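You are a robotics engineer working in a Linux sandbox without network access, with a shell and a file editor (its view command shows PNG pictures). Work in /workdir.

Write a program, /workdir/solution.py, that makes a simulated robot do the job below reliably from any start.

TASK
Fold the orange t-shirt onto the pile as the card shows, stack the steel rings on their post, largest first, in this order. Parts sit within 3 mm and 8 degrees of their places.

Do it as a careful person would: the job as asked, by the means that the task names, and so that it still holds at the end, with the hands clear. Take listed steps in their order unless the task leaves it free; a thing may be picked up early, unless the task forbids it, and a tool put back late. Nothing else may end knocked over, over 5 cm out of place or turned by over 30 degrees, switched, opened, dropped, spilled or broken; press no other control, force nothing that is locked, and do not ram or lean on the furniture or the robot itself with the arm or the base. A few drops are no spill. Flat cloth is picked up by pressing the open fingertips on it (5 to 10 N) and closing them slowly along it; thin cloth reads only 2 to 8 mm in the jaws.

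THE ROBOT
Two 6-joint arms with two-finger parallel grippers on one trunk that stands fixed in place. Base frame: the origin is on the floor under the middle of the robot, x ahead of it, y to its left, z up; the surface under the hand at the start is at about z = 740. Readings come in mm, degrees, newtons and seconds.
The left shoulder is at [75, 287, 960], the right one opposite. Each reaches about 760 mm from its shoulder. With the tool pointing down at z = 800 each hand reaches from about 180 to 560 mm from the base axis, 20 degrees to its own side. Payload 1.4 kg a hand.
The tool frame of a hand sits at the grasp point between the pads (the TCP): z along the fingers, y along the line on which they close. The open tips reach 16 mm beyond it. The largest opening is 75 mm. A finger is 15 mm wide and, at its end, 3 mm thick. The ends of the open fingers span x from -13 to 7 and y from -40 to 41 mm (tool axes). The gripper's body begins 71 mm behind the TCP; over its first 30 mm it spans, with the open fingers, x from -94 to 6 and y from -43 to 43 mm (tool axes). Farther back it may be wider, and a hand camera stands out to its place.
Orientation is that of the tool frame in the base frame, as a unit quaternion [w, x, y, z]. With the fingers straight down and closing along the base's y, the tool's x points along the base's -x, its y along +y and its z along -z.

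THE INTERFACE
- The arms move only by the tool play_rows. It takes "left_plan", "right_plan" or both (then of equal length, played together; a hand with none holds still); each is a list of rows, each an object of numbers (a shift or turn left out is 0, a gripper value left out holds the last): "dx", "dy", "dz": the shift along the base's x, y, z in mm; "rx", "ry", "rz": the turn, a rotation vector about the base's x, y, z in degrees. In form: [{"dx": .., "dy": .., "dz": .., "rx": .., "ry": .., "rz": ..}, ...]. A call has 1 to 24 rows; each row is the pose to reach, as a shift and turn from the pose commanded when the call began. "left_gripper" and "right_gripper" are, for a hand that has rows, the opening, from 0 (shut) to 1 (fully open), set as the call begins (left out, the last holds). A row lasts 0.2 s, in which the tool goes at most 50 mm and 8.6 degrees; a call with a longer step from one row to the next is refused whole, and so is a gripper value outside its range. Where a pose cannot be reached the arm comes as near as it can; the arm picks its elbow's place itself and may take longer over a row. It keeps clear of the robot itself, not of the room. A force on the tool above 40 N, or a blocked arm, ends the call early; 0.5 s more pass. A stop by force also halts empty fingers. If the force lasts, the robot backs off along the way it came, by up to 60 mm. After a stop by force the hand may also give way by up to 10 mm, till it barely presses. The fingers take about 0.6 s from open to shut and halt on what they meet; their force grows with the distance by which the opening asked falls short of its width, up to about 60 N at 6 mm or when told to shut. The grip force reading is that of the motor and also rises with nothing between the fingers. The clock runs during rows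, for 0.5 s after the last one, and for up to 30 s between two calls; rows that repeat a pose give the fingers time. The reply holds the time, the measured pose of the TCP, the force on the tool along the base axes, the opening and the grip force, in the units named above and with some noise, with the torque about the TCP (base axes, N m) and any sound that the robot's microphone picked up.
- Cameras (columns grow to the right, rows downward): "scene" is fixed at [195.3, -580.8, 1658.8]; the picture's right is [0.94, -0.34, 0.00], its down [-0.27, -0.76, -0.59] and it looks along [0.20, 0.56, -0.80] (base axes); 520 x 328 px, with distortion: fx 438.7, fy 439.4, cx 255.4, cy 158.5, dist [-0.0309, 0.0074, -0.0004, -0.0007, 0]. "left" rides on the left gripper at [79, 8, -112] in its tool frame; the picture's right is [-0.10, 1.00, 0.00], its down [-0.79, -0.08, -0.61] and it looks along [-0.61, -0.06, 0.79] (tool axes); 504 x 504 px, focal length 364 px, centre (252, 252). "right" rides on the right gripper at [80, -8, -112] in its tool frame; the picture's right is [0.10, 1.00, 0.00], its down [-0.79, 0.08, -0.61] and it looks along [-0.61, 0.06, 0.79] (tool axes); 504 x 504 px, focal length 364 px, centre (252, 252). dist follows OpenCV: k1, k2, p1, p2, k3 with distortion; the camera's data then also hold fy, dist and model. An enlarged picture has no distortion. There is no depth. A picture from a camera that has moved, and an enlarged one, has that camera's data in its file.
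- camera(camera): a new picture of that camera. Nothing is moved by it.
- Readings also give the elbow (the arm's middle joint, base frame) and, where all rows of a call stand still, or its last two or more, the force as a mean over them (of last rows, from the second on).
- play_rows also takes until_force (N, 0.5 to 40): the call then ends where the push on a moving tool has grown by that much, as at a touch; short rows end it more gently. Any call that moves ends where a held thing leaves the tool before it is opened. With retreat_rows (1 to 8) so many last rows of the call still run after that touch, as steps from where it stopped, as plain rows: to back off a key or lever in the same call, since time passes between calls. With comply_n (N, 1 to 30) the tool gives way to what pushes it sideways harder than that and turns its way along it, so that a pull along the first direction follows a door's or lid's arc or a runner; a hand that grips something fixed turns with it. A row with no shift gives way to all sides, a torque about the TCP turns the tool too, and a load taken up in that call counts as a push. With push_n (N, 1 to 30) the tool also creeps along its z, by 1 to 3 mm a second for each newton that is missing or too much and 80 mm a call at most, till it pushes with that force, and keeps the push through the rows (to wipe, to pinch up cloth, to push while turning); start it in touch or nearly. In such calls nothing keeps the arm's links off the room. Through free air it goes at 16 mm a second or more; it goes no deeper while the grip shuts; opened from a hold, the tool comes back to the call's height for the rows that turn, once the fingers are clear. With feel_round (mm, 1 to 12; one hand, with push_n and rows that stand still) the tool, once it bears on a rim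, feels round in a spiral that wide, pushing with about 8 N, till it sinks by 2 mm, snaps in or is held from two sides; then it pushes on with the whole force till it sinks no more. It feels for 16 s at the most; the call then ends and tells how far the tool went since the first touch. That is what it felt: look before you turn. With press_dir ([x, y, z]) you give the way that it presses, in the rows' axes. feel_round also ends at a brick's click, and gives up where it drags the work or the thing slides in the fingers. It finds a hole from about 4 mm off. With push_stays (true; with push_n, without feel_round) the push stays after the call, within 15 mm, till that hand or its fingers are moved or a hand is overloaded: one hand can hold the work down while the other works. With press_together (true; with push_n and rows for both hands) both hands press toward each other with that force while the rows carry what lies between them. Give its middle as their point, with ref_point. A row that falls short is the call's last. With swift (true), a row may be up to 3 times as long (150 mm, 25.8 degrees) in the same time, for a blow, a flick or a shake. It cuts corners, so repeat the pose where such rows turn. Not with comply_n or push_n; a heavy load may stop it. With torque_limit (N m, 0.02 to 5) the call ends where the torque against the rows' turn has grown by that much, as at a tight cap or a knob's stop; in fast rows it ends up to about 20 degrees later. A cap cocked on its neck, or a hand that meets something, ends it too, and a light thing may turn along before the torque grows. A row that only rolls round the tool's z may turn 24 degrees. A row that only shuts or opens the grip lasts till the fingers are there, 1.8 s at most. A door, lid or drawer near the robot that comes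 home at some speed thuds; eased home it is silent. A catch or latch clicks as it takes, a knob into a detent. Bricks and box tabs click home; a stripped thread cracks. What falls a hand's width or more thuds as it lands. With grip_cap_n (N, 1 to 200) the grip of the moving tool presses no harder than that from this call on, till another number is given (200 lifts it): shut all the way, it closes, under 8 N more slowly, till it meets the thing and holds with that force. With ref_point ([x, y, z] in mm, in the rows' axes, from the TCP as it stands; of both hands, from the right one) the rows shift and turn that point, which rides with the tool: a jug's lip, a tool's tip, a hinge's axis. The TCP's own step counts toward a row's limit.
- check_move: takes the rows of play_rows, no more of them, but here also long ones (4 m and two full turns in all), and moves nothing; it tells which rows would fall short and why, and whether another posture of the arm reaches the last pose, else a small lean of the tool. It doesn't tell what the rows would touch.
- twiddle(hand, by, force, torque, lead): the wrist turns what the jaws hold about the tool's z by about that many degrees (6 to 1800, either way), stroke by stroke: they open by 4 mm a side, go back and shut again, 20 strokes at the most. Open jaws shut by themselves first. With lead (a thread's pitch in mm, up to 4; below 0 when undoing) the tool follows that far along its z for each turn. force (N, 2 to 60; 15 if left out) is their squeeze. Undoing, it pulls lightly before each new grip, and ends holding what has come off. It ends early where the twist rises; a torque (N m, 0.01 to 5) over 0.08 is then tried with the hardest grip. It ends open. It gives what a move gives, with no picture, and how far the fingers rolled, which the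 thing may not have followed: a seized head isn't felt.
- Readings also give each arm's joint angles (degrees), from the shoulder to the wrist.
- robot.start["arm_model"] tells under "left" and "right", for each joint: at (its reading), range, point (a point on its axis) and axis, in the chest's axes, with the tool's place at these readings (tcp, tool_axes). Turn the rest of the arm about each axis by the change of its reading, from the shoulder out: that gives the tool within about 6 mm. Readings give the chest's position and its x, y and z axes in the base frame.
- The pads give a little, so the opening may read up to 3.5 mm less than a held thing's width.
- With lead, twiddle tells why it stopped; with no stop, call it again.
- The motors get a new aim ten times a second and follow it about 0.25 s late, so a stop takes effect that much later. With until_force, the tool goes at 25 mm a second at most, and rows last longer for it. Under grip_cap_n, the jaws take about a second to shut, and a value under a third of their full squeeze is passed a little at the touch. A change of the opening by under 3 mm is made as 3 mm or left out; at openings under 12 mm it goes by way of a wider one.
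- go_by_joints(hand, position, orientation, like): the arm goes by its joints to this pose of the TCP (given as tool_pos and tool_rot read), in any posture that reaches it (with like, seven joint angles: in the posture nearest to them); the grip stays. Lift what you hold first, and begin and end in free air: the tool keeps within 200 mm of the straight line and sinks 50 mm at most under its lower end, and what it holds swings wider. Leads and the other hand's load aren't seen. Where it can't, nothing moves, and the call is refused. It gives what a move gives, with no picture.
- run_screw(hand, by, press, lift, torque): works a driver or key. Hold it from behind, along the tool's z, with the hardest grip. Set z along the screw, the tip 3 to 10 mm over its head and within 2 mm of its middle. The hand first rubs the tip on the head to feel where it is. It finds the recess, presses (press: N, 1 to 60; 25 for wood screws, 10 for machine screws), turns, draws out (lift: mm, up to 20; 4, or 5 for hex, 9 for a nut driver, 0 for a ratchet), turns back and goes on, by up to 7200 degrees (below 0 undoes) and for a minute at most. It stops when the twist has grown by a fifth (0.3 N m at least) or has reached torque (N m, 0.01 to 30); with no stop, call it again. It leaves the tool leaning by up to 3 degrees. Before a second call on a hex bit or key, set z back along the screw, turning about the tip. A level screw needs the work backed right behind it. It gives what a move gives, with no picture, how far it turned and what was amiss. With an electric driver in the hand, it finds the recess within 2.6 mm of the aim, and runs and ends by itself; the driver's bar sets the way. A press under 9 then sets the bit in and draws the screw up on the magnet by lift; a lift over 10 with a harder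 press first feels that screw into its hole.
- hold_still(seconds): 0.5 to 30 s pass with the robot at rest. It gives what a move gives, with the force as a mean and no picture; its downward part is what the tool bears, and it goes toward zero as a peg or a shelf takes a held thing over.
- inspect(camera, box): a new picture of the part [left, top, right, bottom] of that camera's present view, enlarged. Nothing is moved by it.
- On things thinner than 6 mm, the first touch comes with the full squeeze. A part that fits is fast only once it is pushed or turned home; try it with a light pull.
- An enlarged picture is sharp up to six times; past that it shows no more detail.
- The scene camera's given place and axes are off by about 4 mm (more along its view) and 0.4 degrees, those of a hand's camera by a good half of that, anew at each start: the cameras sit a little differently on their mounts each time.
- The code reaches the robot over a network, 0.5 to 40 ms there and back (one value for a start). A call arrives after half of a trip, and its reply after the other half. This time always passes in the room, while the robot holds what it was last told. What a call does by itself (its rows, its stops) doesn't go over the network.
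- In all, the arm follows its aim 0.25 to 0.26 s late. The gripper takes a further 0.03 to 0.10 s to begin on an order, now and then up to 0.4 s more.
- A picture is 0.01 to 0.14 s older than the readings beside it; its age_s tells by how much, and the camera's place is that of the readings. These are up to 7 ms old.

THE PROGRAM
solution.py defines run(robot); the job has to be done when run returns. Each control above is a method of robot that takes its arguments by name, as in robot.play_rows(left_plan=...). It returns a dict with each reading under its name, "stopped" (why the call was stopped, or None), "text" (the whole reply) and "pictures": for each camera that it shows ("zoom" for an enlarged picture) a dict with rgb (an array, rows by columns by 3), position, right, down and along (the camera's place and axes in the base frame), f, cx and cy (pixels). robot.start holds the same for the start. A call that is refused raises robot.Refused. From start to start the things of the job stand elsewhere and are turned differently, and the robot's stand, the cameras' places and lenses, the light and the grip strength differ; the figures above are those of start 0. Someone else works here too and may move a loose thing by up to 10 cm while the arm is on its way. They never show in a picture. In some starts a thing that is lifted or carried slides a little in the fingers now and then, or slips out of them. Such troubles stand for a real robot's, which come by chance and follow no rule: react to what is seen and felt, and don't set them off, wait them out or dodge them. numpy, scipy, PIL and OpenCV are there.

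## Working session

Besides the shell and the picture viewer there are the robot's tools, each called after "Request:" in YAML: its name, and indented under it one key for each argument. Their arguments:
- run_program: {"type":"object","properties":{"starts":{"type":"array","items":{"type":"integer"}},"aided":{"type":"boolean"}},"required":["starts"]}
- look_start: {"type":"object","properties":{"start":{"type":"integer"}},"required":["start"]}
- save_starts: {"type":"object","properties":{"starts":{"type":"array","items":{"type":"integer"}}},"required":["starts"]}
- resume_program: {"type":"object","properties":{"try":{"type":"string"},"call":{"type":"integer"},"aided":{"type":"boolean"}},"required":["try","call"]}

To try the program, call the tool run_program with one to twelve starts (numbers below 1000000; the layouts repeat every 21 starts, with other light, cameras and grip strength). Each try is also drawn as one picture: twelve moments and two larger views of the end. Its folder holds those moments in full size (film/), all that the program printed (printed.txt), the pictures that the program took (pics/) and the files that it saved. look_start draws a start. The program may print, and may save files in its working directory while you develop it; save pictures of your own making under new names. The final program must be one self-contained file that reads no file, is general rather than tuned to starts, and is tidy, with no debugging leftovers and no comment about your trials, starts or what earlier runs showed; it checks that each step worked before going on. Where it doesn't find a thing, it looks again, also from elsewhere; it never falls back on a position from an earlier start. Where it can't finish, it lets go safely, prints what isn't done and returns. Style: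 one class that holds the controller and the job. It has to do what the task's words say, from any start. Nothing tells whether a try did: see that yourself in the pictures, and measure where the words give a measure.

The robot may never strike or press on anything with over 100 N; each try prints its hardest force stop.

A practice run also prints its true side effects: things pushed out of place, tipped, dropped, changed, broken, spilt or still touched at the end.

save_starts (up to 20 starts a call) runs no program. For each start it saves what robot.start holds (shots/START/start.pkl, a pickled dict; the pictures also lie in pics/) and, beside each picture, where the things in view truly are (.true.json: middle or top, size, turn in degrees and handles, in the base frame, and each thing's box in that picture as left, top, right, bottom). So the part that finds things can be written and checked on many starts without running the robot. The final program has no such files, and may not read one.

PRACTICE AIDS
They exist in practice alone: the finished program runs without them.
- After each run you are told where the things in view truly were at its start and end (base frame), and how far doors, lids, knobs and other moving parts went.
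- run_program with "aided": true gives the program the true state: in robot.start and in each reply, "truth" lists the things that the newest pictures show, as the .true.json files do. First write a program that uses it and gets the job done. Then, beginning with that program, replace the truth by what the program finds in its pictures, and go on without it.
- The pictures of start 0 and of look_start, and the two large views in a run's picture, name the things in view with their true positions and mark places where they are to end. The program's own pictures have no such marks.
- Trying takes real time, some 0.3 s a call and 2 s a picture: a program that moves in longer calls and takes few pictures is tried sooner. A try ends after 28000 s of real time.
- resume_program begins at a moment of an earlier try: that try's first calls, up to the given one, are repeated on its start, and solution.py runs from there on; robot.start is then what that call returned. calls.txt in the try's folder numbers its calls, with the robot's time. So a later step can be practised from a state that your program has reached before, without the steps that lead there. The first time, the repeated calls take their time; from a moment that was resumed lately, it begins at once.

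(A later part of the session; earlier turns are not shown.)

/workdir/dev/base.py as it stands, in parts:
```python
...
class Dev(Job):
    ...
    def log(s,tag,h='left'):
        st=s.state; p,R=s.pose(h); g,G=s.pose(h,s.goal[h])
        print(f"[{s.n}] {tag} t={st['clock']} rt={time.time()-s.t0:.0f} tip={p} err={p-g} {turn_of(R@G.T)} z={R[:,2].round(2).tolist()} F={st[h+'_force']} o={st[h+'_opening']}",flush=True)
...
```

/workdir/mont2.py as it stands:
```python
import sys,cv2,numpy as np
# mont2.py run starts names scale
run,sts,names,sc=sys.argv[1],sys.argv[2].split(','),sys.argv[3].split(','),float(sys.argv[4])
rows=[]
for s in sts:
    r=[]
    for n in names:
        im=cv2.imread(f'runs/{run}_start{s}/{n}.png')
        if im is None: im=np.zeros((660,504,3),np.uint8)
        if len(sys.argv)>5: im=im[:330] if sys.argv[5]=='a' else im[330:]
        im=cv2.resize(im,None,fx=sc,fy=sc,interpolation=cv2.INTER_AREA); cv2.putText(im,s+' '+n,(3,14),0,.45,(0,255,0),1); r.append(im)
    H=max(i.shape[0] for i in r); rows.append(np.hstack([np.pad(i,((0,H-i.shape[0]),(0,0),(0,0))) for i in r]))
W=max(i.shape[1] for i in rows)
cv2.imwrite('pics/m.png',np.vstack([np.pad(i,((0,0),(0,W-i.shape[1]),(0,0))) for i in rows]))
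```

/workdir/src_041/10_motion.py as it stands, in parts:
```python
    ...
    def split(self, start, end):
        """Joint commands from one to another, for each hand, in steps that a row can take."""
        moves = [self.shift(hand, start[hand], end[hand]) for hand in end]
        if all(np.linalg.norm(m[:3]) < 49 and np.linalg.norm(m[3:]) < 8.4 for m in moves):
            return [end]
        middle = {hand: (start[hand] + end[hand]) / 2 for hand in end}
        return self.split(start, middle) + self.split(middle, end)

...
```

View /workdir/pics/m.png

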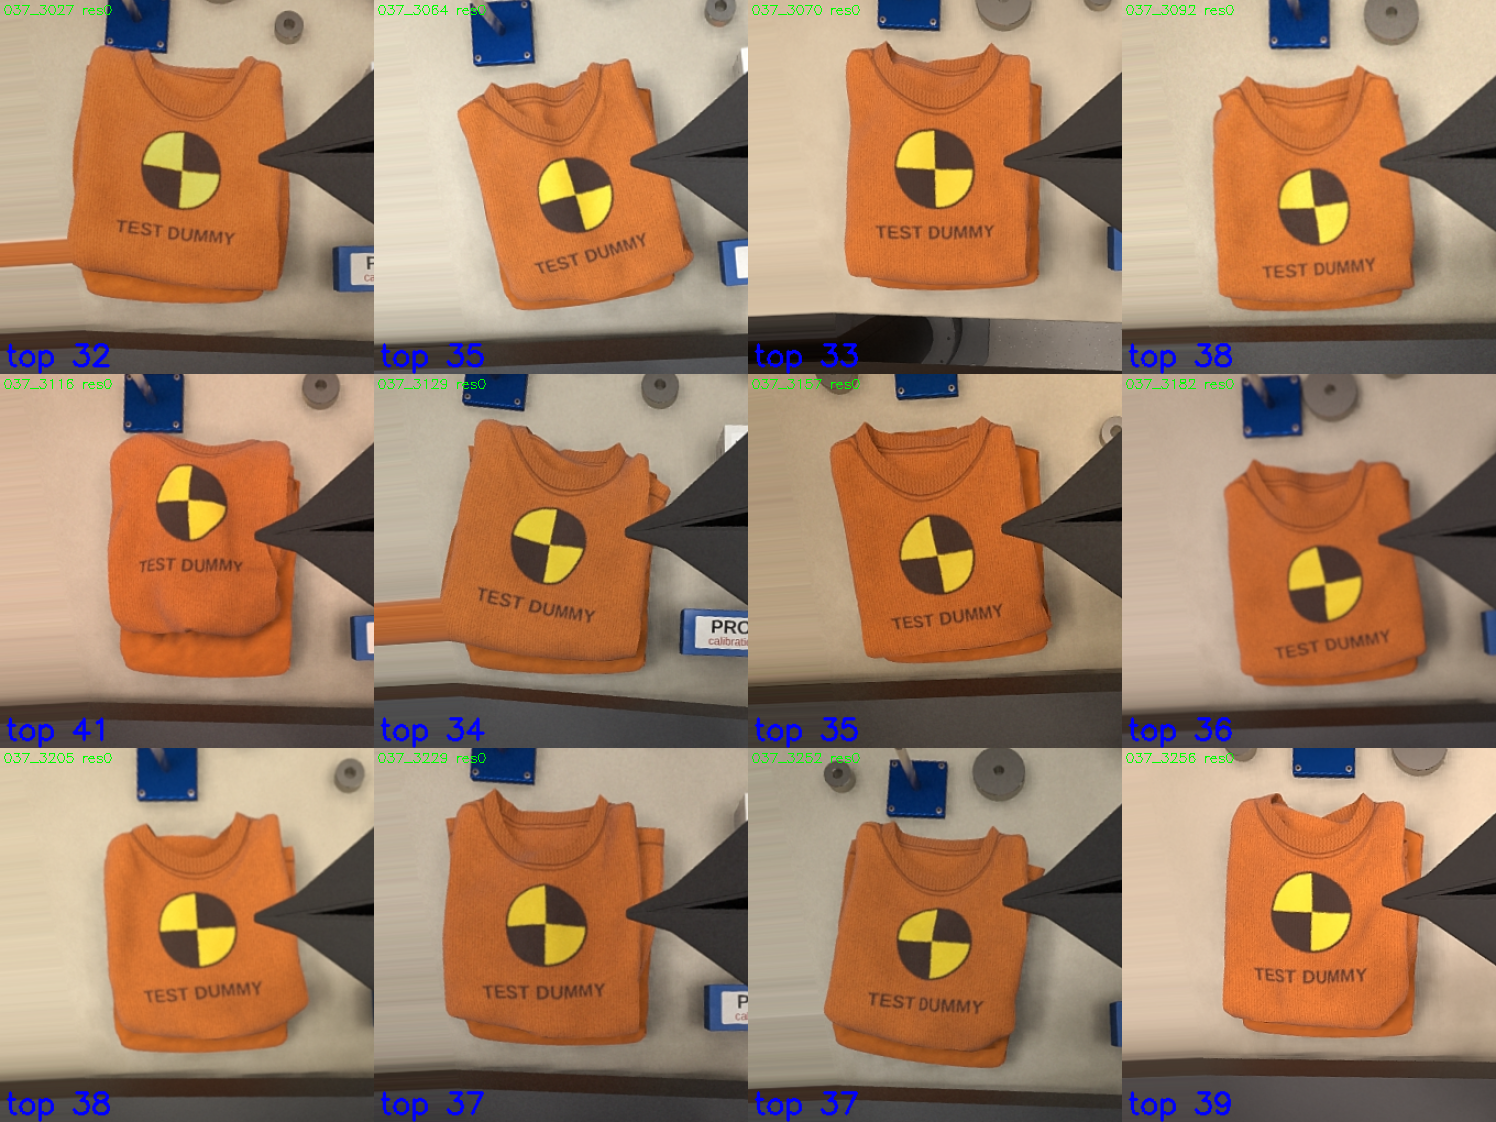

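```bash
cd /workdir; for s in 3407 3505 3385 3331; do echo == $s; awk '/  turn /{f=1} f' runs/041_start$s/log.txt | grep -v '^  corner' | cut -c1-230 | grep -v print | head -48 | grep -E 'laid|freed|stroked|pat|STOP|stop|hang|lifted|held|behind'; done
```

```text
== 3407
  held {'left': array([79.1, 59.3, -0.4]), 'right': array([ 95.5, -63.9,   1.7])} [[75, 59, 29], [80, -72, 36], [123, 53, 9], [112, -47, 5], [63, -7, 7]] top 50.0
  lifted [[88, 60, 95], [104, -77, 100], [123, 51, 34], [126, -50, 49], [85, -9, 67]] top 114.0
  behind left False
  behind right False
  hang [[-141, 47, 262], [-138, -84, 274], [-122, 38, 193], [-127, -58, 214], [-155, -19, 239]] top 287.0
  [152] laid t=229.8 rt=2405 | [396.3 -35.3 800.9] e[-1.6 -0.6  0.9] z[-0.2 -0.5] Fz0.2 o36.0 | [ 405.3 -163.3  799.3] e[-0.4 -1.6 -0.7] z[-0.2  0.5] Fz0.3 o36.4
  laid [[60, 56, 52], [90, -49, 57], [-21, 41, 54], [-1, -58, 57], [40, -19, 53]] top 87.0
  freed [[60, 56, 52], [90, -49, 57], [-21, 41, 54], [-1, -58, 57], [40, -19, 53]] top 87.0
  pat (-30,) 10 top 43.0 [[-107, 47], [-92, -116], [107, -75], [57, 97]] neck [44, -15, 52]
  stroked top 43.0 [[-107, 47], [-92, -116], [107, -75], [57, 97]] neck [46, -11, 49]
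  pat (55, 0) 6 top 43.0 [[-107, 47], [-93, -116], [107, -75], [57, 97]] neck [47, -12, 48]
  pat (-92, 0) 8 top 38.0 [[-104, 54], [-84, -121], [107, -75], [57, 97]] neck [47, -12, 48]
  pat (-65, 36) 10 top 39.0 [[-104, 54], [-84, -121], [107, -75], [57, 97]] neck [47, -12, 48]
  pat (-65, -36) 10 top 39.0 [[-103, 55], [-85, -121], [107, -75], [58, 97]] neck [47, -12, 48]
stop
== 3505
  held {'left': array([111. ,  63.1,   3.3]), 'right': array([100.5, -42.5,   8.7])} [[101, 59, 32], [97, -57, 35], [134, 56, 7], [118, -56, 3], [80, 11, 4]] top 43.0
  lifted [[122, 60, 99], [119, -57, 101], [149, 60, 50], [131, -56, 51], [107, 10, 64]] top 109.0
  behind left False
  behind right False
  hang [[-147, 54, 257], [-137, -56, 271], [-129, 39, 202], [-128, -68, 221], [-157, -3, 228]] top 285.0
  [150] laid t=228.1 rt=2387 | [ 410.2 -178.7  800.5] e[1.2 0.7 0.5] z[-0.1 -0.7] Fz0.4 o36.1 | [ 426.  -287.9  799.8] e[-0.1 -0.2 -0.2] z[-0.3  0.3] Fz-0.1 o35.8
  laid [[65, 50, 66], [74, -60, 48], [-9, 44, 57], [5, -60, 55], [68, 10, 67]] top 89.0
  freed [[65, 50, 66], [74, -60, 48], [-9, 44, 57], [5, -60, 55], [68, 10, 67]] top 89.0
  pat (-30,) 8 top 45.0 [[-102, 54], [-100, -83], [80, -91], [60, 92]] neck [71, 12, 62]
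  stroked top 45.0 [[-102, 54], [-100, -83], [80, -91], [61, 93]] neck [72, 13, 61]
  pat (55, 0) 4 top 45.0 [[-102, 54], [-100, -83], [80, -91], [61, 93]] neck [73, 14, 57]
  pat (-92, 0) 7 top 42.0 [[-103, 54], [-100, -83], [81, -92], [61, 94]] neck [73, 14, 57]
  pat (-65, 36) 8 top 39.0 [[-102, 55], [-100, -83], [81, -92], [61, 94]] neck [73, 14, 57]
  pat (-65, -36) 9 top 39.0 [[-102, 56], [-101, -82], [80, -90], [61, 95]] neck [75, 15, 56]
stop
== 3385
  held {'left': array([115.9,  66.5,   3.3]), 'right': array([ 98.7, -44.8,  14.1])} [[95, 33, 41], [103, -42, 20], [122, 80, 11], [142, -45, 13], [75, 20, 14]] top 46.0
  lifted [[119, 33, 107], [122, -42, 87], [142, 80, 77], [154, -42, 44], [93, 20, 62]] top 112.0
  behind left False
  behind right False
  hang [[-149, 36, 264], [-139, -39, 248], [-127, 82, 227], [-121, -48, 196], [-172, 18, 215]] top 268.0
  [154] laid t=233.4 rt=2479 | [ 452.5 -170.6  805.2] e[2.2 0.4 5.2] z[-0.1 -0.8] Fz0.9 o36.1 | [ 453.2 -286.3  800.2] e[-0.5 -0.1  0.2] z[-0.2  0.3] Fz-0.9 o35.8
  laid [[81, 16, 61], [65, -41, 53], [43, 77, 48], [1, -53, 60], [96, 18, 70]] top 101.0
  freed [[81, 16, 61], [65, -41, 53], [42, 77, 48], [1, -53, 60], [96, 12, 53]] top 92.0
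  pat (-30,) 8 top 46.0 [[-91, 89], [-83, -81], [90, -68], [95, 91]] neck [99, 13, 52]
  stroked top 34.0 [[-91, 89], [-82, -81], [110, -62], [100, 93]] neck [107, 17, 47]
  pat (55, 0) 7 top 33.0 [[-91, 89], [-81, -82], [112, -63], [102, 93]] neck [108, 16, 47]
  pat (-92, 0) 3 top 33.0 [[-92, 88], [-82, -82], [111, -63], [100, 94]] neck [108, 17, 47]
  pat (-65, 36) 6 top 33.0 [[-92, 89], [-82, -82], [111, -63], [100, 94]] neck [108, 17, 47]
  pat (-65, -36) 3 top 32.0 [[-92, 89], [-83, -81], [111, -63], [100, 94]] neck [107, 17, 47]
stop
== 3331
  held {'left': array([95. , 58.5,  1.4]), 'right': array([ 82.3, -50.3,   7.4])} [[81, 47, 48], [80, -73, 34], [109, 56, 5], [108, -53, 4], [68, 6, 5]] top 54.0
  lifted [[106, 47, 115], [102, -73, 99], [126, 56, 57], [116, -53, 42], [89, 5, 67]] top 120.0
  behind left False
  behind right False
  hang [[-147, 42, 290], [-134, -77, 275], [-132, 45, 213], [-133, -60, 210], [-161, -4, 242]] top 294.0
  [154] laid t=245.8 rt=2740 | [ 407.3 -115.   800.5] e[-0.7 -1.3  0.5] z[-0.2 -0.6] Fz0.2 o35.7 | [ 413.3 -224.8  799. ] e[ 2.3  1.7 -1. ] z[-0.2  0.4] Fz0.4 o36.4
  laid [[91, 33, 64], [78, -66, 49], [-5, 48, 52], [0, -60, 71], [85, -10, 57]] top 90.0
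  freed [[91, 33, 64], [78, -66, 49], [-5, 48, 52], [0, -60, 71], [85, -10, 57]] top 89.0
  pat (-30,) 9 top 45.0 [[-105, 82], [-87, -103], [72, -92], [97, 73]] neck [85, -9, 58]
  stroked top 38.0 [[-105, 82], [-87, -103], [73, -93], [98, 73]] neck [86, -9, 57]
  pat (55, 0) 5 top 37.0 [[-105, 82], [-87, -103], [88, -80], [100, 75]] neck [87, -8, 57]
  pat (-92, 0) 6 top 37.0 [[-107, 81], [-88, -102], [87, -80], [100, 75]] neck [87, -7, 58]
  pat (-65, 36) 6 top 37.0 [[-106, 81], [-88, -102], [87, -80], [100, 75]] neck [87, -6, 58]
  pat (-65, -36) 6 top 36.0 [[-107, 81], [-87, -102], [87, -80], [100, 75]] neck [86, -6, 58]
stop
```

```bash
cd /workdir; python3 mont2.py 041 3407,3505,3385,3331 t2,t3,s0,s1,side 0.6
```

```text
(no output)
```

View /workdir/pics/m.png

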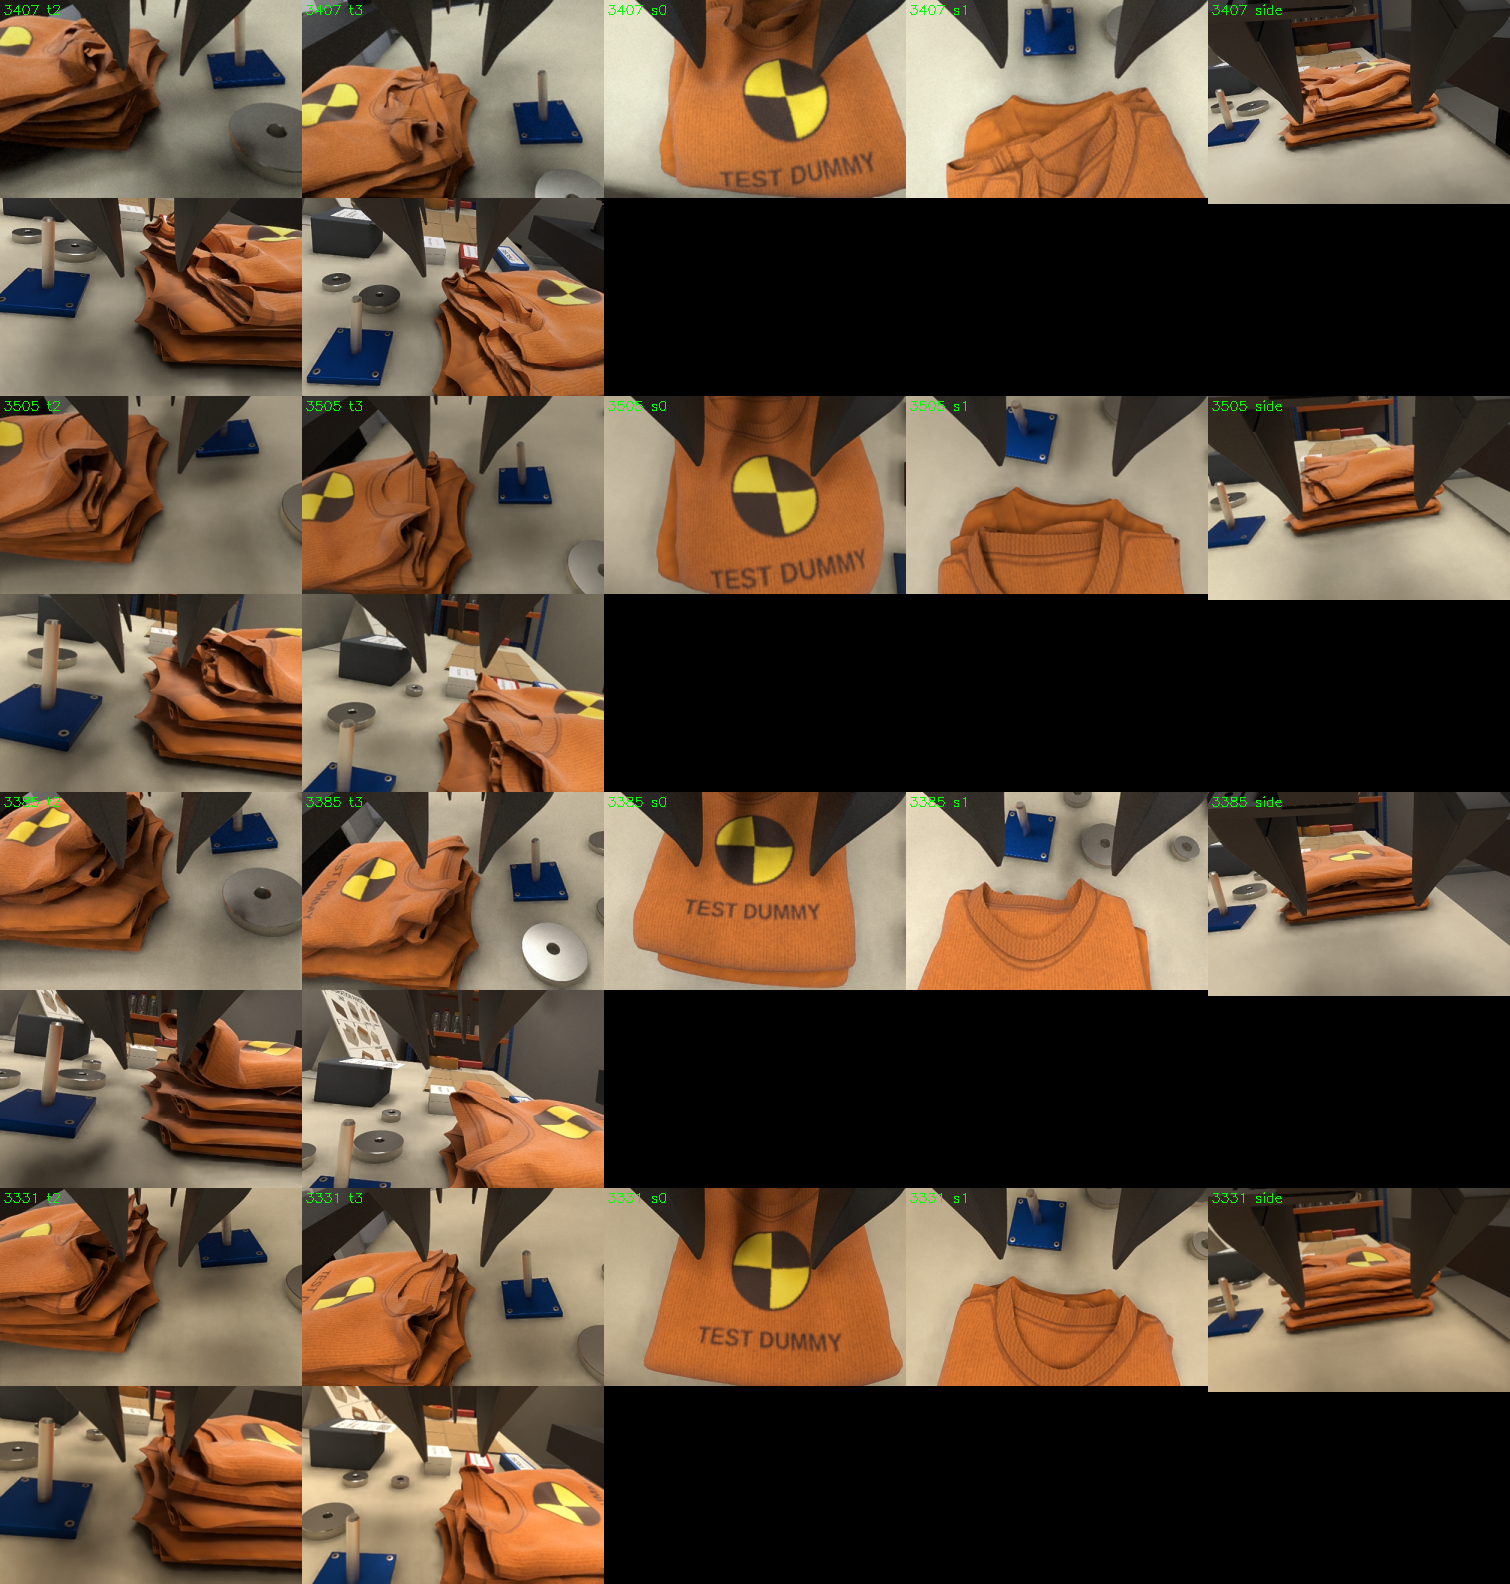

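```bash
cd /workdir; cat st.py; cat dev/c3.py; cat > reg.py <<'E'
import re,glob,sys,numpy as np,ast
rows=[]
for run in sys.argv[1:]:
  for d in sorted(glob.glob(f'runs/{run}_start*')):
    t=open(d+'/log.txt').read()
    try:
        o=ast.literal_eval(re.search(r"^\{'.*\}$",t,re.M).group(0))
        L=float(re.search(r"  turn \(array\(.*?\), (?:np.float64\()?([\d.]+)",t).group(1))
        after=t[t.index('  turn ('):]
        nb=after.count('  held')
        m=re.search(r"RESULT rect (\[\[.*?\]\]) own (\[\[.*?\]\]) top ([\d.]+)",t); R=np.array(eval(m.group(1))); O=np.array(eval(m.group(2)))
        h=re.findall(r"  held \{'left': array\(\[(.*?)\]\), 'right': array\(\[(.*?)\]\)\} (\[\[.*?\]\])",after)
        hl,hr=[np.array([float(x) for x in s.split(',')]) for s in h[-1][:2]] if h else (np.zeros(3),)*2
    except Exception as e: print(d,e); continue
    bite=o['bite']; ins=np.clip(2*L-405+33-bite,12,34); fold=np.sort(R[:,0])[:2]
    print(d[5:],f"len {L:.0f} depth {bite+ins:.0f} held {hl[0]:.0f} {hr[0]:.0f} end {o['end']} pu {o.get('pu',1.4)} n{nb} | neck {O[4,0]} neck-end {O[4,0]-o['end']} -depth {O[4,0]-o['end']-bite-ins:.0f} | fold {fold} fold-end+hang {fold.mean()-o['end']+L-bite-ins:.0f} | hem {O[:2,0]} cuffs {O[2:4,0]}")
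E
python3 reg.py 036 037 041
```

```text
import sys,glob,re,ast,numpy as np
for d in sorted(glob.glob(f'runs/{sys.argv[1]}_start*')):
    L=open(d+'/log.txt').read(); o=eval(L.split('\n')[0])
    g=lambda tag:[(np.array(ast.literal_eval(m[0])),m[1]) for m in re.findall(tag+r'.*?(\[\[.*?\]\]) top ([\d.]+)',L)]
    s=d[-4:]+' '
    t=g('turned')
    if len(t)>1: s+=f"cuffs R{t[-1][0][3][1]:4d} L{-t[-1][0][2][1]:4d} top{t[-1][1][:-2]} | "
    f=g('  freed'); l=g('  laid')
    if f: P=f[0][0]; s+=f"hem R{P[0][0]-P[4][0]:4d} L{P[1][0]-P[4][0]:4d} | "
    m=re.search(r'turn \(array.*?\), np.float64\(([\d.]+)\), np.float64\(([\d.]+)',L)
    if m: s+=f"len {float(m[1]):.0f} w {2*float(m[2]):.0f} "
    for n in (4,5,6):
        x=g(f'\no{n}')
        if x: P=x[0][0]; u=P[4][:2]-(P[2][:2]+P[3][:2])/2; last=P
    h=g('  held')
    if len(h)>1: P=h[1][0]; s+=f"| pinched hem {P[0][0]} {P[1][0]} neck {P[4][0]} "
    h=g('  hang')
    if h: P=h[0][0]; s+=f"| hang z {P[0][2]} {P[1][2]} n {P[4][2]} cuffs {P[2][2]} {P[3][2]} "
    m=re.findall(r'RESULT rect (\[\[.*?\]\]) own (\[\[.*?\]\]) top ([\d.]+)',L)
    if m:
        R,P=np.array(ast.literal_eval(m[-1][0])),np.array(ast.literal_eval(m[-1][1])); u=np.sort(R[:,0]); v=np.sort(R[:,1])
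        s+=f"| fold {u[0]} {u[1]} far {u[2]} {u[3]} v {v[0]} {v[1]} {v[2]} {v[3]} hem {P[0][0]} {P[1][0]} neck {P[4][0]},{P[4][1]} top {float(m[-1][2])-42:.0f}"
    print(s); print('    ',{k:v for k,v in o.items() if k in sys.argv[2].split(',')})

import traceback
def run(robot):
    quiet(); b=C(robot); k=startno()//21%12
    b.o=[dict(short=76,bite=70,end=35,sweep=90),dict(short=88,bite=75,end=33,sweep=94),dict(short=98,bite=75,end=30,sweep=100)][k%3]; print(b.o)
    try:
        b.run()
    except Exception: print(traceback.format_exc())
    print('END',b.state['clock'],time.time()-b.t0)
036_start2773 len 221 depth 82 held 99 74 end 45 pu 1.4 n1 | neck 92 neck-end 47 -depth -35 | fold [-87 -82] fold-end+hang 10 | hem [117  94] cuffs [19 18]
036_start2795 len 232 depth 92 held 100 87 end 45 pu 1.4 n1 | neck 100 neck-end 55 -depth -37 | fold [-97 -90] fold-end+hang 2 | hem [94 90] cuffs [10  9]
036_start2817 len 230 depth 89 held 92 84 end 45 pu 1.4 n2 | neck 99 neck-end 54 -depth -35 | fold [-81 -72] fold-end+hang 20 | hem [95 88] cuffs [22 18]
036_start2841 len 230 depth 89 held 93 97 end 45 pu 1.4 n1 | neck 106 neck-end 61 -depth -28 | fold [-80 -74] fold-end+hang 20 | hem [108 103] cuffs [25 33]
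036_start2864 len 227 depth 82 held 99 84 end 45 pu 1.4 n1 | neck 111 neck-end 66 -depth -16 | fold [-85 -85] fold-end+hang 15 | hem [98 98] cuffs [24 39]
036_start2886 len 229 depth 86 held 91 74 end 45 pu 1.4 n1 | neck 100 neck-end 55 -depth -31 | fold [-93 -80] fold-end+hang 11 | hem [107  95] cuffs [ 6 12]
036_start2911 len 216 depth 82 held 94 79 end 45 pu 1.4 n2 | neck 81 neck-end 36 -depth -46 | fold [-83 -74] fold-end+hang 11 | hem [110 101] cuffs [29  9]
036_start2936 len 226 depth 82 held 93 94 end 45 pu 1.4 n1 | neck 103 neck-end 58 -depth -24 | fold [-89 -64] fold-end+hang 23 | hem [106 109] cuffs [ 4 15]
036_start2959 len 230 depth 87 held 96 88 end 45 pu 1.4 n1 | neck 91 neck-end 46 -depth -41 | fold [-105  -84] fold-end+hang 3 | hem [85 96] cuffs [10 23]
036_start2972 len 231 depth 90 held 88 82 end 45 pu 1.4 n1 | neck 105 neck-end 60 -depth -30 | fold [-88 -75] fold-end+hang 14 | hem [103  88] cuffs [ 3 23]
036_start2986 len 229 depth 86 held 91 85 end 45 pu 1.4 n1 | neck 95 neck-end 50 -depth -36 | fold [-97 -91] fold-end+hang 4 | hem [101  91] cuffs [19  9]
036_start3010 len 234 depth 95 held 99 86 end 45 pu 1.4 n1 | neck 92 neck-end 47 -depth -48 | fold [-119  -46] fold-end+hang 11 | hem [-1 81] cuffs [-20  18]
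037_start3027 len 233 depth 93 held 102 90 end 35 pu 1.4 n1 | neck 114 neck-end 79 -depth -14 | fold [-93 -77] fold-end+hang 19 | hem [104  85] cuffs [21 32]
037_start3064 len 235 depth 98 held 108 102 end 33 pu 1.4 n1 | neck 98 neck-end 65 -depth -33 | fold [-92 -76] fold-end+hang 20 | hem [89 93] cuffs [ 5 22]
037_start3070 len 240 depth 109 held 112 100 end 30 pu 1.4 n1 | neck 108 neck-end 78 -depth -31 | fold [-96 -92] fold-end+hang 8 | hem [81 73] cuffs [41 23]
037_start3092 len 229 depth 85 held 88 90 end 35 pu 1.4 n1 | neck 95 neck-end 60 -depth -25 | fold [-91 -89] fold-end+hang 18 | hem [94 88] cuffs [ 8 10]
037_start3116 len 242 depth 109 held 118 97 end 33 pu 1.4 n1 | neck 121 neck-end 88 -depth -21 | fold [-68 -52] fold-end+hang 40 | hem [104  88] cuffs [65 59]
037_start3129 len 246 depth 109 held 121 101 end 30 pu 1.4 n1 | neck 102 neck-end 72 -depth -37 | fold [-91 -80] fold-end+hang 21 | hem [99 76] cuffs [13 21]
037_start3157 len 228 depth 84 held 101 85 end 35 pu 1.4 n1 | neck 101 neck-end 66 -depth -18 | fold [-96 -80] fold-end+hang 21 | hem [94 92] cuffs [-6 21]
037_start3182 len 235 depth 99 held 104 90 end 33 pu 1.4 n1 | neck 91 neck-end 58 -depth -41 | fold [-91 -84] fold-end+hang 16 | hem [88 69] cuffs [34 23]
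037_start3205 len 239 depth 107 held 115 103 end 30 pu 1.4 n1 | neck 79 neck-end 49 -depth -58 | fold [-83 -63] fold-end+hang 30 | hem [90 74] cuffs [ 9 42]
037_start3229 len 238 depth 104 held 117 103 end 35 pu 1.4 n1 | neck 103 neck-end 68 -depth -36 | fold [-95 -84] fold-end+hang 10 | hem [90 78] cuffs [27 -1]
037_start3252 len 241 depth 109 held 114 118 end 33 pu 1.4 n1 | neck 107 neck-end 74 -depth -35 | fold [-79 -70] fold-end+hang 24 | hem [89 81] cuffs [32 17]
037_start3256 len 250 depth 109 held 116 88 end 30 pu 1.4 n1 | neck 88 neck-end 58 -depth -51 | fold [-98 -90] fold-end+hang 17 | hem [66 74] cuffs [29 24]
041_start3294 len 217 depth 87 held 85 95 end 18 pu 1.4 n1 | neck 76 neck-end 58 -depth -29 | fold [-95 -87] fold-end+hang 21 | hem [102 102] cuffs [ 3 -6]
041_start3300 len 242 depth 109 held 115 111 end 18 pu 1.8 n1 | neck 109 neck-end 91 -depth -18 | fold [-83 -83] fold-end+hang 32 | hem [103  87] cuffs [41 48]
041_start3331 len 229 depth 87 held 95 82 end 18 pu 2.2 n1 | neck 86 neck-end 68 -depth -19 | fold [-107  -87] fold-end+hang 27 | hem [93 78] cuffs [-5  1]
041_start3346 len 217 depth 87 held 96 84 end 18 pu 1.4 n1 | neck 66 neck-end 48 -depth -39 | fold [-102  -97] fold-end+hang 12 | hem [76 74] cuffs [ 0 20]
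041_start3362 len 239 depth 105 held 111 114 end 18 pu 1.8 n1 | neck 100 neck-end 82 -depth -23 | fold [-98 -74] fold-end+hang 29 | hem [71 92] cuffs [25 18]
041_start3385 len 244 depth 109 held 116 99 end 18 pu 2.2 n1 | neck 107 neck-end 89 -depth -20 | fold [-92 -83] fold-end+hang 29 | hem [84 68] cuffs [45  8]
041_start3407 len 226 depth 87 held 79 96 end 18 pu 1.4 n1 | neck 47 neck-end 29 -depth -58 | fold [-103  -85] fold-end+hang 27 | hem [61 91] cuffs [-19   0]
041_start3431 len 217 depth 87 held 91 86 end 18 pu 1.8 n1 | neck 71 neck-end 53 -depth -34 | fold [-105  -84] fold-end+hang 18 | hem [99 97] cuffs [-22   2]
041_start3455 len 232 depth 92 held 96 90 end 18 pu 2.2 n1 | neck 91 neck-end 73 -depth -19 | fold [-105  -75] fold-end+hang 32 | hem [78 72] cuffs [-3 21]
041_start3481 len 242 depth 109 held 117 106 end 18 pu 1.4 n1 | neck 92 neck-end 74 -depth -35 | fold [-104  -94] fold-end+hang 16 | hem [75 77] cuffs [21  7]
041_start3505 len 235 depth 98 held 111 100 end 18 pu 1.8 n1 | neck 75 neck-end 57 -depth -41 | fold [-102 -101] fold-end+hang 17 | hem [70 73] cuffs [-8 11]
041_start3508 len 221 depth 87 held 108 93 end 18 pu 2.2 n1 | neck 81 neck-end 63 -depth -24 | fold [-107  -64] fold-end+hang 30 | hem [109 113] cuffs [-13  24]
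```

```bash
cd /workdir; cat src/00_head.py src/10_motion.py; cat mkc.sh mk.sh
```

```text
"""Folds the t-shirt onto the pile, then stacks the rings on their post."""
import cv2
import numpy as np
from scipy.optimize import least_squares
from scipy.spatial.transform import Rotation

HANDS = ('left', 'right')
SIDE = {'left': 1, 'right': -1}
JOINTS = [0, 1, 3, 4, 5, 6]
ROW = ('dx', 'dy', 'dz', 'rx', 'ry', 'rz')
TABLE = 740.0
OPEN = 75.0
TIP = np.array([-3.0, 0.0, 16.0])
TCP = FREE = np.zeros(3)
UP = np.array([0.0, 0.0, 1.0])
STIFFNESS = np.array([1400, 1400, 1400, 170, 170, 170])
SLIDING = 0.4
EVEN = (1.0, 1.0, 2.0)
LEVEL = (2.5, 0.6, 2.0)

HALF_SHIRT = np.array([[0, 0], [0, 166.5], [265, 166.5], [249, 205], [343, 257], [411, 144],
                       [438, 68], [450, 54], [440, 36], [435, 18], [434, 0]])
SHIRT = np.vstack([HALF_SHIRT, (HALF_SHIRT * [1, -1])[-2:0:-1]])
LENGTH, CUFF, SLANT = 450.0, np.array([296.0, 231.0]), 29.0
STRIP = np.array([440.0, 180.0])
BOX = np.array([[-0.5, -0.5], [-0.5, 0.5], [0.5, 0.5], [0.5, -0.5]])
PILE, PILE_TOP, PRINT_BACK = np.array([220.0, 180.0]), TABLE + 42, 12.0

RINGS = (58.0, 49.0, 40.0, 31.0)
HOLE, THICK = 12.0, 12.0
PLATE, PLATE_TOP, POST = 63.6, TABLE + 8, 64.3
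TALL, CARRY = TABLE + 80, TABLE + 120
LEANS = (0, 14, 22, 30, 38, 46, 52)
CLOSE_UP = (85, 0, 420, 335)
VIEWPOINTS = [(400, -80), (400, -260)], [(430, -170), (370, 0), (380, -330)]


def vec(*values):
    return np.array(values, float)


def unit(v):
    return np.asarray(v, float) / np.linalg.norm(v)


def turn(degrees):
    """Rotation matrix of a rotation vector given in degrees."""
    return cv2.Rodrigues(np.radians(np.asarray(degrees, float)))[0]


def turn_of(matrix):
    return np.degrees(Rotation.from_matrix(matrix).as_rotvec())


def attitude(yaw, tilt=0.0, pitch=0.0):
    """Tool pointing down, pitched about its closing line, tilted along it, then yawed."""
    return turn([0, 0, yaw]) @ turn([tilt, 0, 0]) @ turn([0, -pitch, 0]) @ np.diag([-1.0, 1, -1])


def heading(v):
    return np.degrees(np.arctan2(v[1], v[0]))


def flat(v):
    return vec(v[0], v[1], 0)


def apart(a, b):
    """Distance as seen from above."""
    return np.linalg.norm(a[..., :2] - b[..., :2], axis=-1)


class Job:
    def __init__(self, robot):
        self.robot = robot
        self.state = dict(robot.start)
        chest = vec(*robot.start['chest position'])
        self.arms = {}
        for hand in HANDS:
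            m = robot.start['arm_model'][hand]
            self.arms[hand] = dict(
                at=np.array(m['at'])[JOINTS], range=np.array(m['range'], float)[JOINTS],
                points=np.array(m['point'])[JOINTS] + chest,
                axes=np.array([unit(m['axis'][i]) for i in JOINTS]), tcp=m['tcp'] + chest,
                rot=Rotation.from_matrix(np.array(m['tool_axes']).T).as_matrix())
        self.sent = {hand: self.joints(hand) for hand in HANDS}
        self.goal = {hand: self.joints(hand) for hand in HANDS}
        self.lag = {hand: vec(0.38, 1.1, 0.55, 1.0, 0.85, 0.85) for hand in HANDS}
        self.load = {hand: FREE for hand in HANDS}
        self.drag = {hand: 0.0 for hand in HANDS}
        self.loose, self.missed, self.adrift, self.taken_at = [], [], set(), {}
        self.bend, self.drift = 52, FREE
        self.cast = {}
        for camera, picture in robot.start['pictures'].items():
            red, _, blue = cv2.split(np.asarray(picture['rgb'], np.float32))
            self.cast[camera] = np.median(((red - blue) / (red + 10))[blue >= np.percentile(blue, 80)])
        self.skew = self.shirt = self.pile = self.perch = self.plate = self.post = None

    # ------------------------------------------------------------------- arms

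    def call(self, name, **arguments):
        reply = getattr(self.robot, name)(**arguments)
        self.state.update(reply)
        return reply

    def joints(self, hand):
        """The joint readings, made to agree with the steadier reading of the tool's place."""
        q = np.array(self.state[hand + '_joint angles'], float)[JOINTS]
        tcp, _, points, axes = self.chain(hand, q)
        jac = np.radians(np.cross(axes, tcp - points).T)
        return q + np.linalg.solve(jac.T @ jac + np.eye(6), jac.T @ (self.state[hand + '_tool_pos'] - tcp))

    def opening(self, hand):
        return self.state[hand + '_opening']

    def chain(self, hand, q):
        """TCP, tool axes, and a point on and the direction of every joint axis."""
        arm = self.arms[hand]
        rot, shift, points, axes = np.eye(3), np.zeros(3), [], []
        for point, axis, angle in zip(arm['points'], arm['axes'], q - arm['at']):
            points.append(rot @ point + shift)
            axes.append(rot @ axis)
            step = turn(axis * angle)
            shift = shift + rot @ (point - step @ point)
            rot = rot @ step
        return rot @ arm['tcp'] + shift, rot @ arm['rot'], np.array(points), np.array(axes)

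    def pose(self, hand, q=None, point=TIP):
        tcp, rot = self.chain(hand, self.joints(hand) if q is None else q)[:2]
        return tcp + rot @ point, rot

    def aim(self, hand, point=TIP):
        return self.pose(hand, self.goal[hand], point)

    def bearing(self, hand, place):
        return heading(place - self.arms[hand]['points'][0])

    def solve(self, hand, place, rot, q, point=TIP, give=EVEN):
        """Joints that put a point of the tool at a place, as nearly in the attitude as they can.

        give weighs a miss about the tool's x, y and z."""
        low, high = (self.arms[hand]['range'] + [3, -3]).T
        low[2], low[4], high[4] = self.bend, 18, 162
        q = np.clip(q, low, high)
        weight = 12 * np.array(give)[:, None] * rot.T
        for _ in range(60):
            tcp, now, points, axes = self.chain(hand, q)
            at = tcp + now @ point
            miss = np.r_[place - at, weight @ cv2.Rodrigues(rot @ now.T)[0].ravel()]
            jac = np.vstack([np.cross(axes, at - points).T, weight @ axes.T])
            free = np.ones(6, bool)
            for _ in range(3):
                j = jac * free
                step = np.degrees(np.linalg.solve(j.T @ j + 4 * np.eye(6), j.T @ miss))
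                stuck = ((q <= low) & (step < 0)) | ((q >= high) & (step > 0))
                if not stuck.any():
                    break
                free &= ~stuck
            size = np.abs(step).max()
            q = np.clip(q + step * min(1, 12 / max(size, 1e-9)), low, high)
            if size < 0.01:
                break
        return q

    def reach(self, hand, place, rot, point=TIP, give=EVEN):
        """Joints for a pose, sought from the arm's plain posture."""
        bearing = self.bearing(hand, place)
        roll = (heading(rot[:, 1]) - 90 - bearing + 180) % 360 - 180
        seed = vec(-SIDE[hand] * bearing, 30, 85, 60, 90, SIDE[hand] * np.clip(roll, -110, 110))
        return self.solve(hand, place, rot, seed, point, give)

    def can_reach(self, hand, place, rot, bend=36):
        """Whether the hand gets to a pose with its elbow still bent by this much."""
        q = self.reach(hand, place, rot)
        at, now = self.pose(hand, q)
        return q[2] > bend and max(np.linalg.norm(at - place), np.linalg.norm(turn_of(now @ rot.T))) < 1

    @staticmethod
    def friction(q):
        """How far each joint's command must lead for it to move down, and up."""
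        lift = max(q[1], -10)
        return (-vec(0.35, 0.65 + 0.024 * lift, 1.0, 1.05, 0.85, 0.9),
                vec(0.35, 0.9 + 0.008 * lift, 0.75, 1.05, 0.85, 0.9))

    def sag(self, hand, q, force):
        """How far each soft joint's command must lead for the fingertips to push with a force."""
        tcp, rot, points, axes = self.chain(hand, q)
        return np.cross(axes, tcp + rot @ TIP - points) @ force / STIFFNESS

    def shift(self, hand, start, end):
        """The row that takes the tool from one set of joints to another."""
        (a, ra), (b, rb) = self.chain(hand, start)[:2], self.chain(hand, end)[:2]
        return np.r_[b - a, turn_of(rb @ ra.T)]

    def split(self, start, end):
        """Joint commands from one to another, for each hand, in steps that a row can take."""
        moves = [self.shift(hand, start[hand], end[hand]) for hand in end]
        if all(np.linalg.norm(m[:3]) < 49 and np.linalg.norm(m[3:]) < 8.4 for m in moves):
            return [end]
        middle = {hand: (start[hand] + end[hand]) / 2 for hand in end}
        return self.split(start, middle) + self.split(middle, end)

    def send(self, rows, width=None):
        """Plays joint commands, a list for each hand. False if the call was stopped."""
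        steps = [self.sent]
        for step in zip(*rows.values()):
            steps += self.split(steps[-1], dict(zip(rows, step)))
        grips = {} if width is None else {
            hand + '_gripper': float(np.clip(width / OPEN, 0, 1)) for hand in rows}
        for first in range(1, len(steps), 24):
            part = steps[first:first + 24]
            plans = {hand + '_plan': [dict(zip(ROW, map(float, self.shift(hand, self.sent[hand], step[hand]))))
                                      for step in part] for hand in rows}
            reply = self.call('play_rows', **plans, **grips)
            self.sent = dict(self.sent, **part[-1])
            if reply['stopped'] or 'hand out of reach' in reply['text']:
                for hand in rows:
                    q = self.goal[hand] = self.joints(hand)
                    self.load[hand] = FREE
                    self.adrift.add(hand)
                    self.sent[hand] = q if reply['stopped'] else q + np.clip(self.sent[hand] - q, *self.friction(q))
                return False
        return True

    def drive(self, goals, width=None, hold=0, force=FREE):
        """Moves through joint goals, leading each joint by its friction and by its share of a force.

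        After a stop the robot's own aim is not known; it is told from where the hand next comes to rest."""
        rows = {}
        for hand, way in goals.items():
            q = self.joints(hand)
            lead, rows[hand] = self.sent[hand] - q - self.sag(hand, q, self.load[hand]), []
            low, high = (self.arms[hand]['range'] + [0.3, -0.3]).T
            push = force - self.drag[hand] * (force[2] < 0) * UP
            for goal in way:
                lead = np.clip(lead + 8 * (goal - q), *self.friction(goal))
                rows[hand].append(np.clip(goal + lead + self.sag(hand, goal, push), low, high))
                q = goal
            rows[hand] += rows[hand][-1:] * hold
            self.goal[hand], self.load[hand] = way[-1], push
        done = self.send(rows, width)
        for hand in self.adrift & set(goals) if done and hold and not force.any() else ():
            self.adrift.remove(hand)
            if np.linalg.norm(self.miss(hand)) > 4:
                self.sent[hand] = self.sent[hand] - self.goal[hand] + self.joints(hand)
        return done

    def follow(self, paths, width=None, hold=0, point=TIP, give=EVEN, force=FREE):
        """Takes a point of each tool through its list of poses, one to a row."""
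        goals = {}
        for hand, poses in paths.items():
            q, goals[hand] = self.goal[hand], []
            for place, rot in poses:
                q = self.solve(hand, place, rot, q, point, give)
                goals[hand].append(q)
        return self.drive(goals, width, hold, force)

    def move(self, targets, width=None, pace=40, point=TIP, **options):
        """Straight to a pose for each hand; an attitude of None keeps the present one."""
        ends = {}
        for hand, (place, rot) in targets.items():
            start, now = self.aim(hand, point)
            ends[hand] = start, now, place - start, turn_of((now if rot is None else rot) @ now.T)
        n = int(np.ceil(max(max(np.linalg.norm(way) / pace, np.linalg.norm(swing) / 7.5, 1)
                            for _, _, way, swing in ends.values())))
        paths = {hand: [(start + way * k / n, turn(swing * k / n) @ now) for k in range(1, n + 1)]
                 for hand, (start, now, way, swing) in ends.items()}
        return self.follow(paths, width, point=point, **options)

    def move_by(self, hands, way, width=None, **options):
        return self.move({hand: (self.aim(hand)[0] + way, None) for hand in hands}, width, **options)

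    def travel(self, targets, width=None, hold=0, point=TIP, give=EVEN):
        """Goes through free air by the joints, never sinking below the lower end of the way."""
        ends = {hand: (self.goal[hand], self.reach(hand, place, rot, point, give))
                for hand, (place, rot) in targets.items()}
        n = int(np.ceil(max(max(np.linalg.norm(self.shift(hand, a, b)[:3]) / 40,
                                np.abs(b - a).max() / 7, 1) for hand, (a, b) in ends.items())))
        goals = {hand: [] for hand in ends}
        for hand, (start, end) in ends.items():
            low, high = self.pose(hand, start)[0][2], self.pose(hand, end)[0][2]
            for k in range(1, n):
                q = start + (end - start) * k / n
                at, now = self.pose(hand, q)
                at[2] = low + (high - low) * k / n
                goals[hand].append(self.solve(hand, at, now, q))
            goals[hand].append(end)
        self.drive(goals, width, hold)
        astray = [hand for hand, (_, end) in ends.items()
                  if np.linalg.norm(self.shift(hand, self.joints(hand), end)[:3]) > 12]
        for hand in astray:
            self.sent[hand] = self.sent[hand] - self.goal[hand] + self.joints(hand)
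        return not astray or self.drive({hand: [ends[hand][1]] for hand in astray}, width, hold)

    def alight(self, hands):
        """Backs off and comes down to the goal again.

        Each joint then arrives from the same side every time, and stops short by a known lag."""
        rows, sides = {}, {}
        for hand in hands:
            goal, (place, rot) = self.goal[hand], self.aim(hand)
            up = self.solve(hand, place + 28 * UP, rot, goal) - goal
            sides[hand] = np.where(up < -0.01, -1, 1)
            back = sides[hand] * np.maximum(np.abs(up), (2, 6.3, 5, 5, 4.2, 4.2))
            rows[hand] = [goal - sides[hand] * self.lag[hand] + back * k / 3 for k in (3, 3, 2, 1, 0, 0)]
        done = self.send(rows)
        for hand in hands:
            seen = sides[hand] * (self.joints(hand) - self.sent[hand])
            self.lag[hand] += 0.7 * np.clip(seen - self.lag[hand], -0.8, 0.8) * done
        return done

    def miss(self, hand):
        """How far the fingertips are from their goal."""
        return self.pose(hand)[0] - self.aim(hand)[0]

    def settle(self, hands, within=2.0, tries=2):
        """Corrects, in free air, what the soft joints have left of the last move."""
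        for _ in range(tries):
            off = [hand for hand in hands if np.linalg.norm(self.miss(hand)) > within]
            if not off or not self.alight(off):
                break

    def nudge(self, hand, way, pace=5):
        """Goes on from where the tool has got to, with the joints' lag left as it is."""
        q, (place, rot) = self.joints(hand), self.pose(hand)
        n = int(np.ceil(np.linalg.norm(way) / pace + 1e-6))
        goals = [self.solve(hand, place + way * min(k / n, 1), rot, q) for k in range(1, n + 2)]
        self.goal[hand] = goals[-1]
        return self.send({hand: [self.sent[hand] + goal - q for goal in goals]})

    def grip(self, hands, width, rows=1):
        return self.send({hand: [self.sent[hand]] * rows for hand in hands}, width)

    def rise(self, hand, height=CARRY):
        """Goes straight up to a height, if it is lower."""
        if self.aim(hand)[0][2] < height - 5:
            self.move({hand: (flat(self.aim(hand)[0]) + height * UP, None)}, pace=25)

    def park(self, hand):
        place = vec(270, 330 * SIDE[hand], 960)
        if np.linalg.norm(self.aim(hand)[0] - place) > 20:
            self.travel({hand: (place, attitude(0))})

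    def at_level(self, hand, place):
        """A place, raised or lowered to where the fingertips are."""
        return flat(place) + self.pose(hand)[0][2] * UP

    def touch_down(self, targets, force, give=EVEN):
        """Lowers the fingertips onto a surface about here, till they bear on it with about this force."""
        self.follow({hand: [(place + height * UP, rot) for height in (20, 12, 6)]
                     for hand, (place, rot) in targets.items()}, give=give)
        targets = dict(targets)
        for _ in range(8):
            done = self.follow({hand: [(self.at_level(hand, place) - depth * UP, rot) for depth in (1, 3)]
                                for hand, (place, rot) in targets.items()}, hold=1, give=give, force=-force * UP)
            if not done:
                break
            for hand, (place, _) in list(targets.items()):
                felt, yields = self.state[hand + '_force'][2], (apart(place, self.arms[hand]['points'][0]) / 283) ** 2
                halted = 3 - self.miss(hand)[2] < 0.45 * (3 + force * yields)
                if halted and felt < force / 2 and self.drag[hand] < 6:
                    self.drag[hand] += 2
                elif halted or felt > force + 7:
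                    del targets[hand]
            if not targets:
                break
        return done
#!/bin/bash
cd /workdir; ./mk.sh src/00_head.py src/10_motion.py src/20_sight.py src/30_cloth_sight.py src/35_fold.py src/40_rings.py dev/base.py dev/c.py "$@"
#!/bin/bash
cd /workdir; cat "$@" > solution.py; python3 -m py_compile solution.py
```

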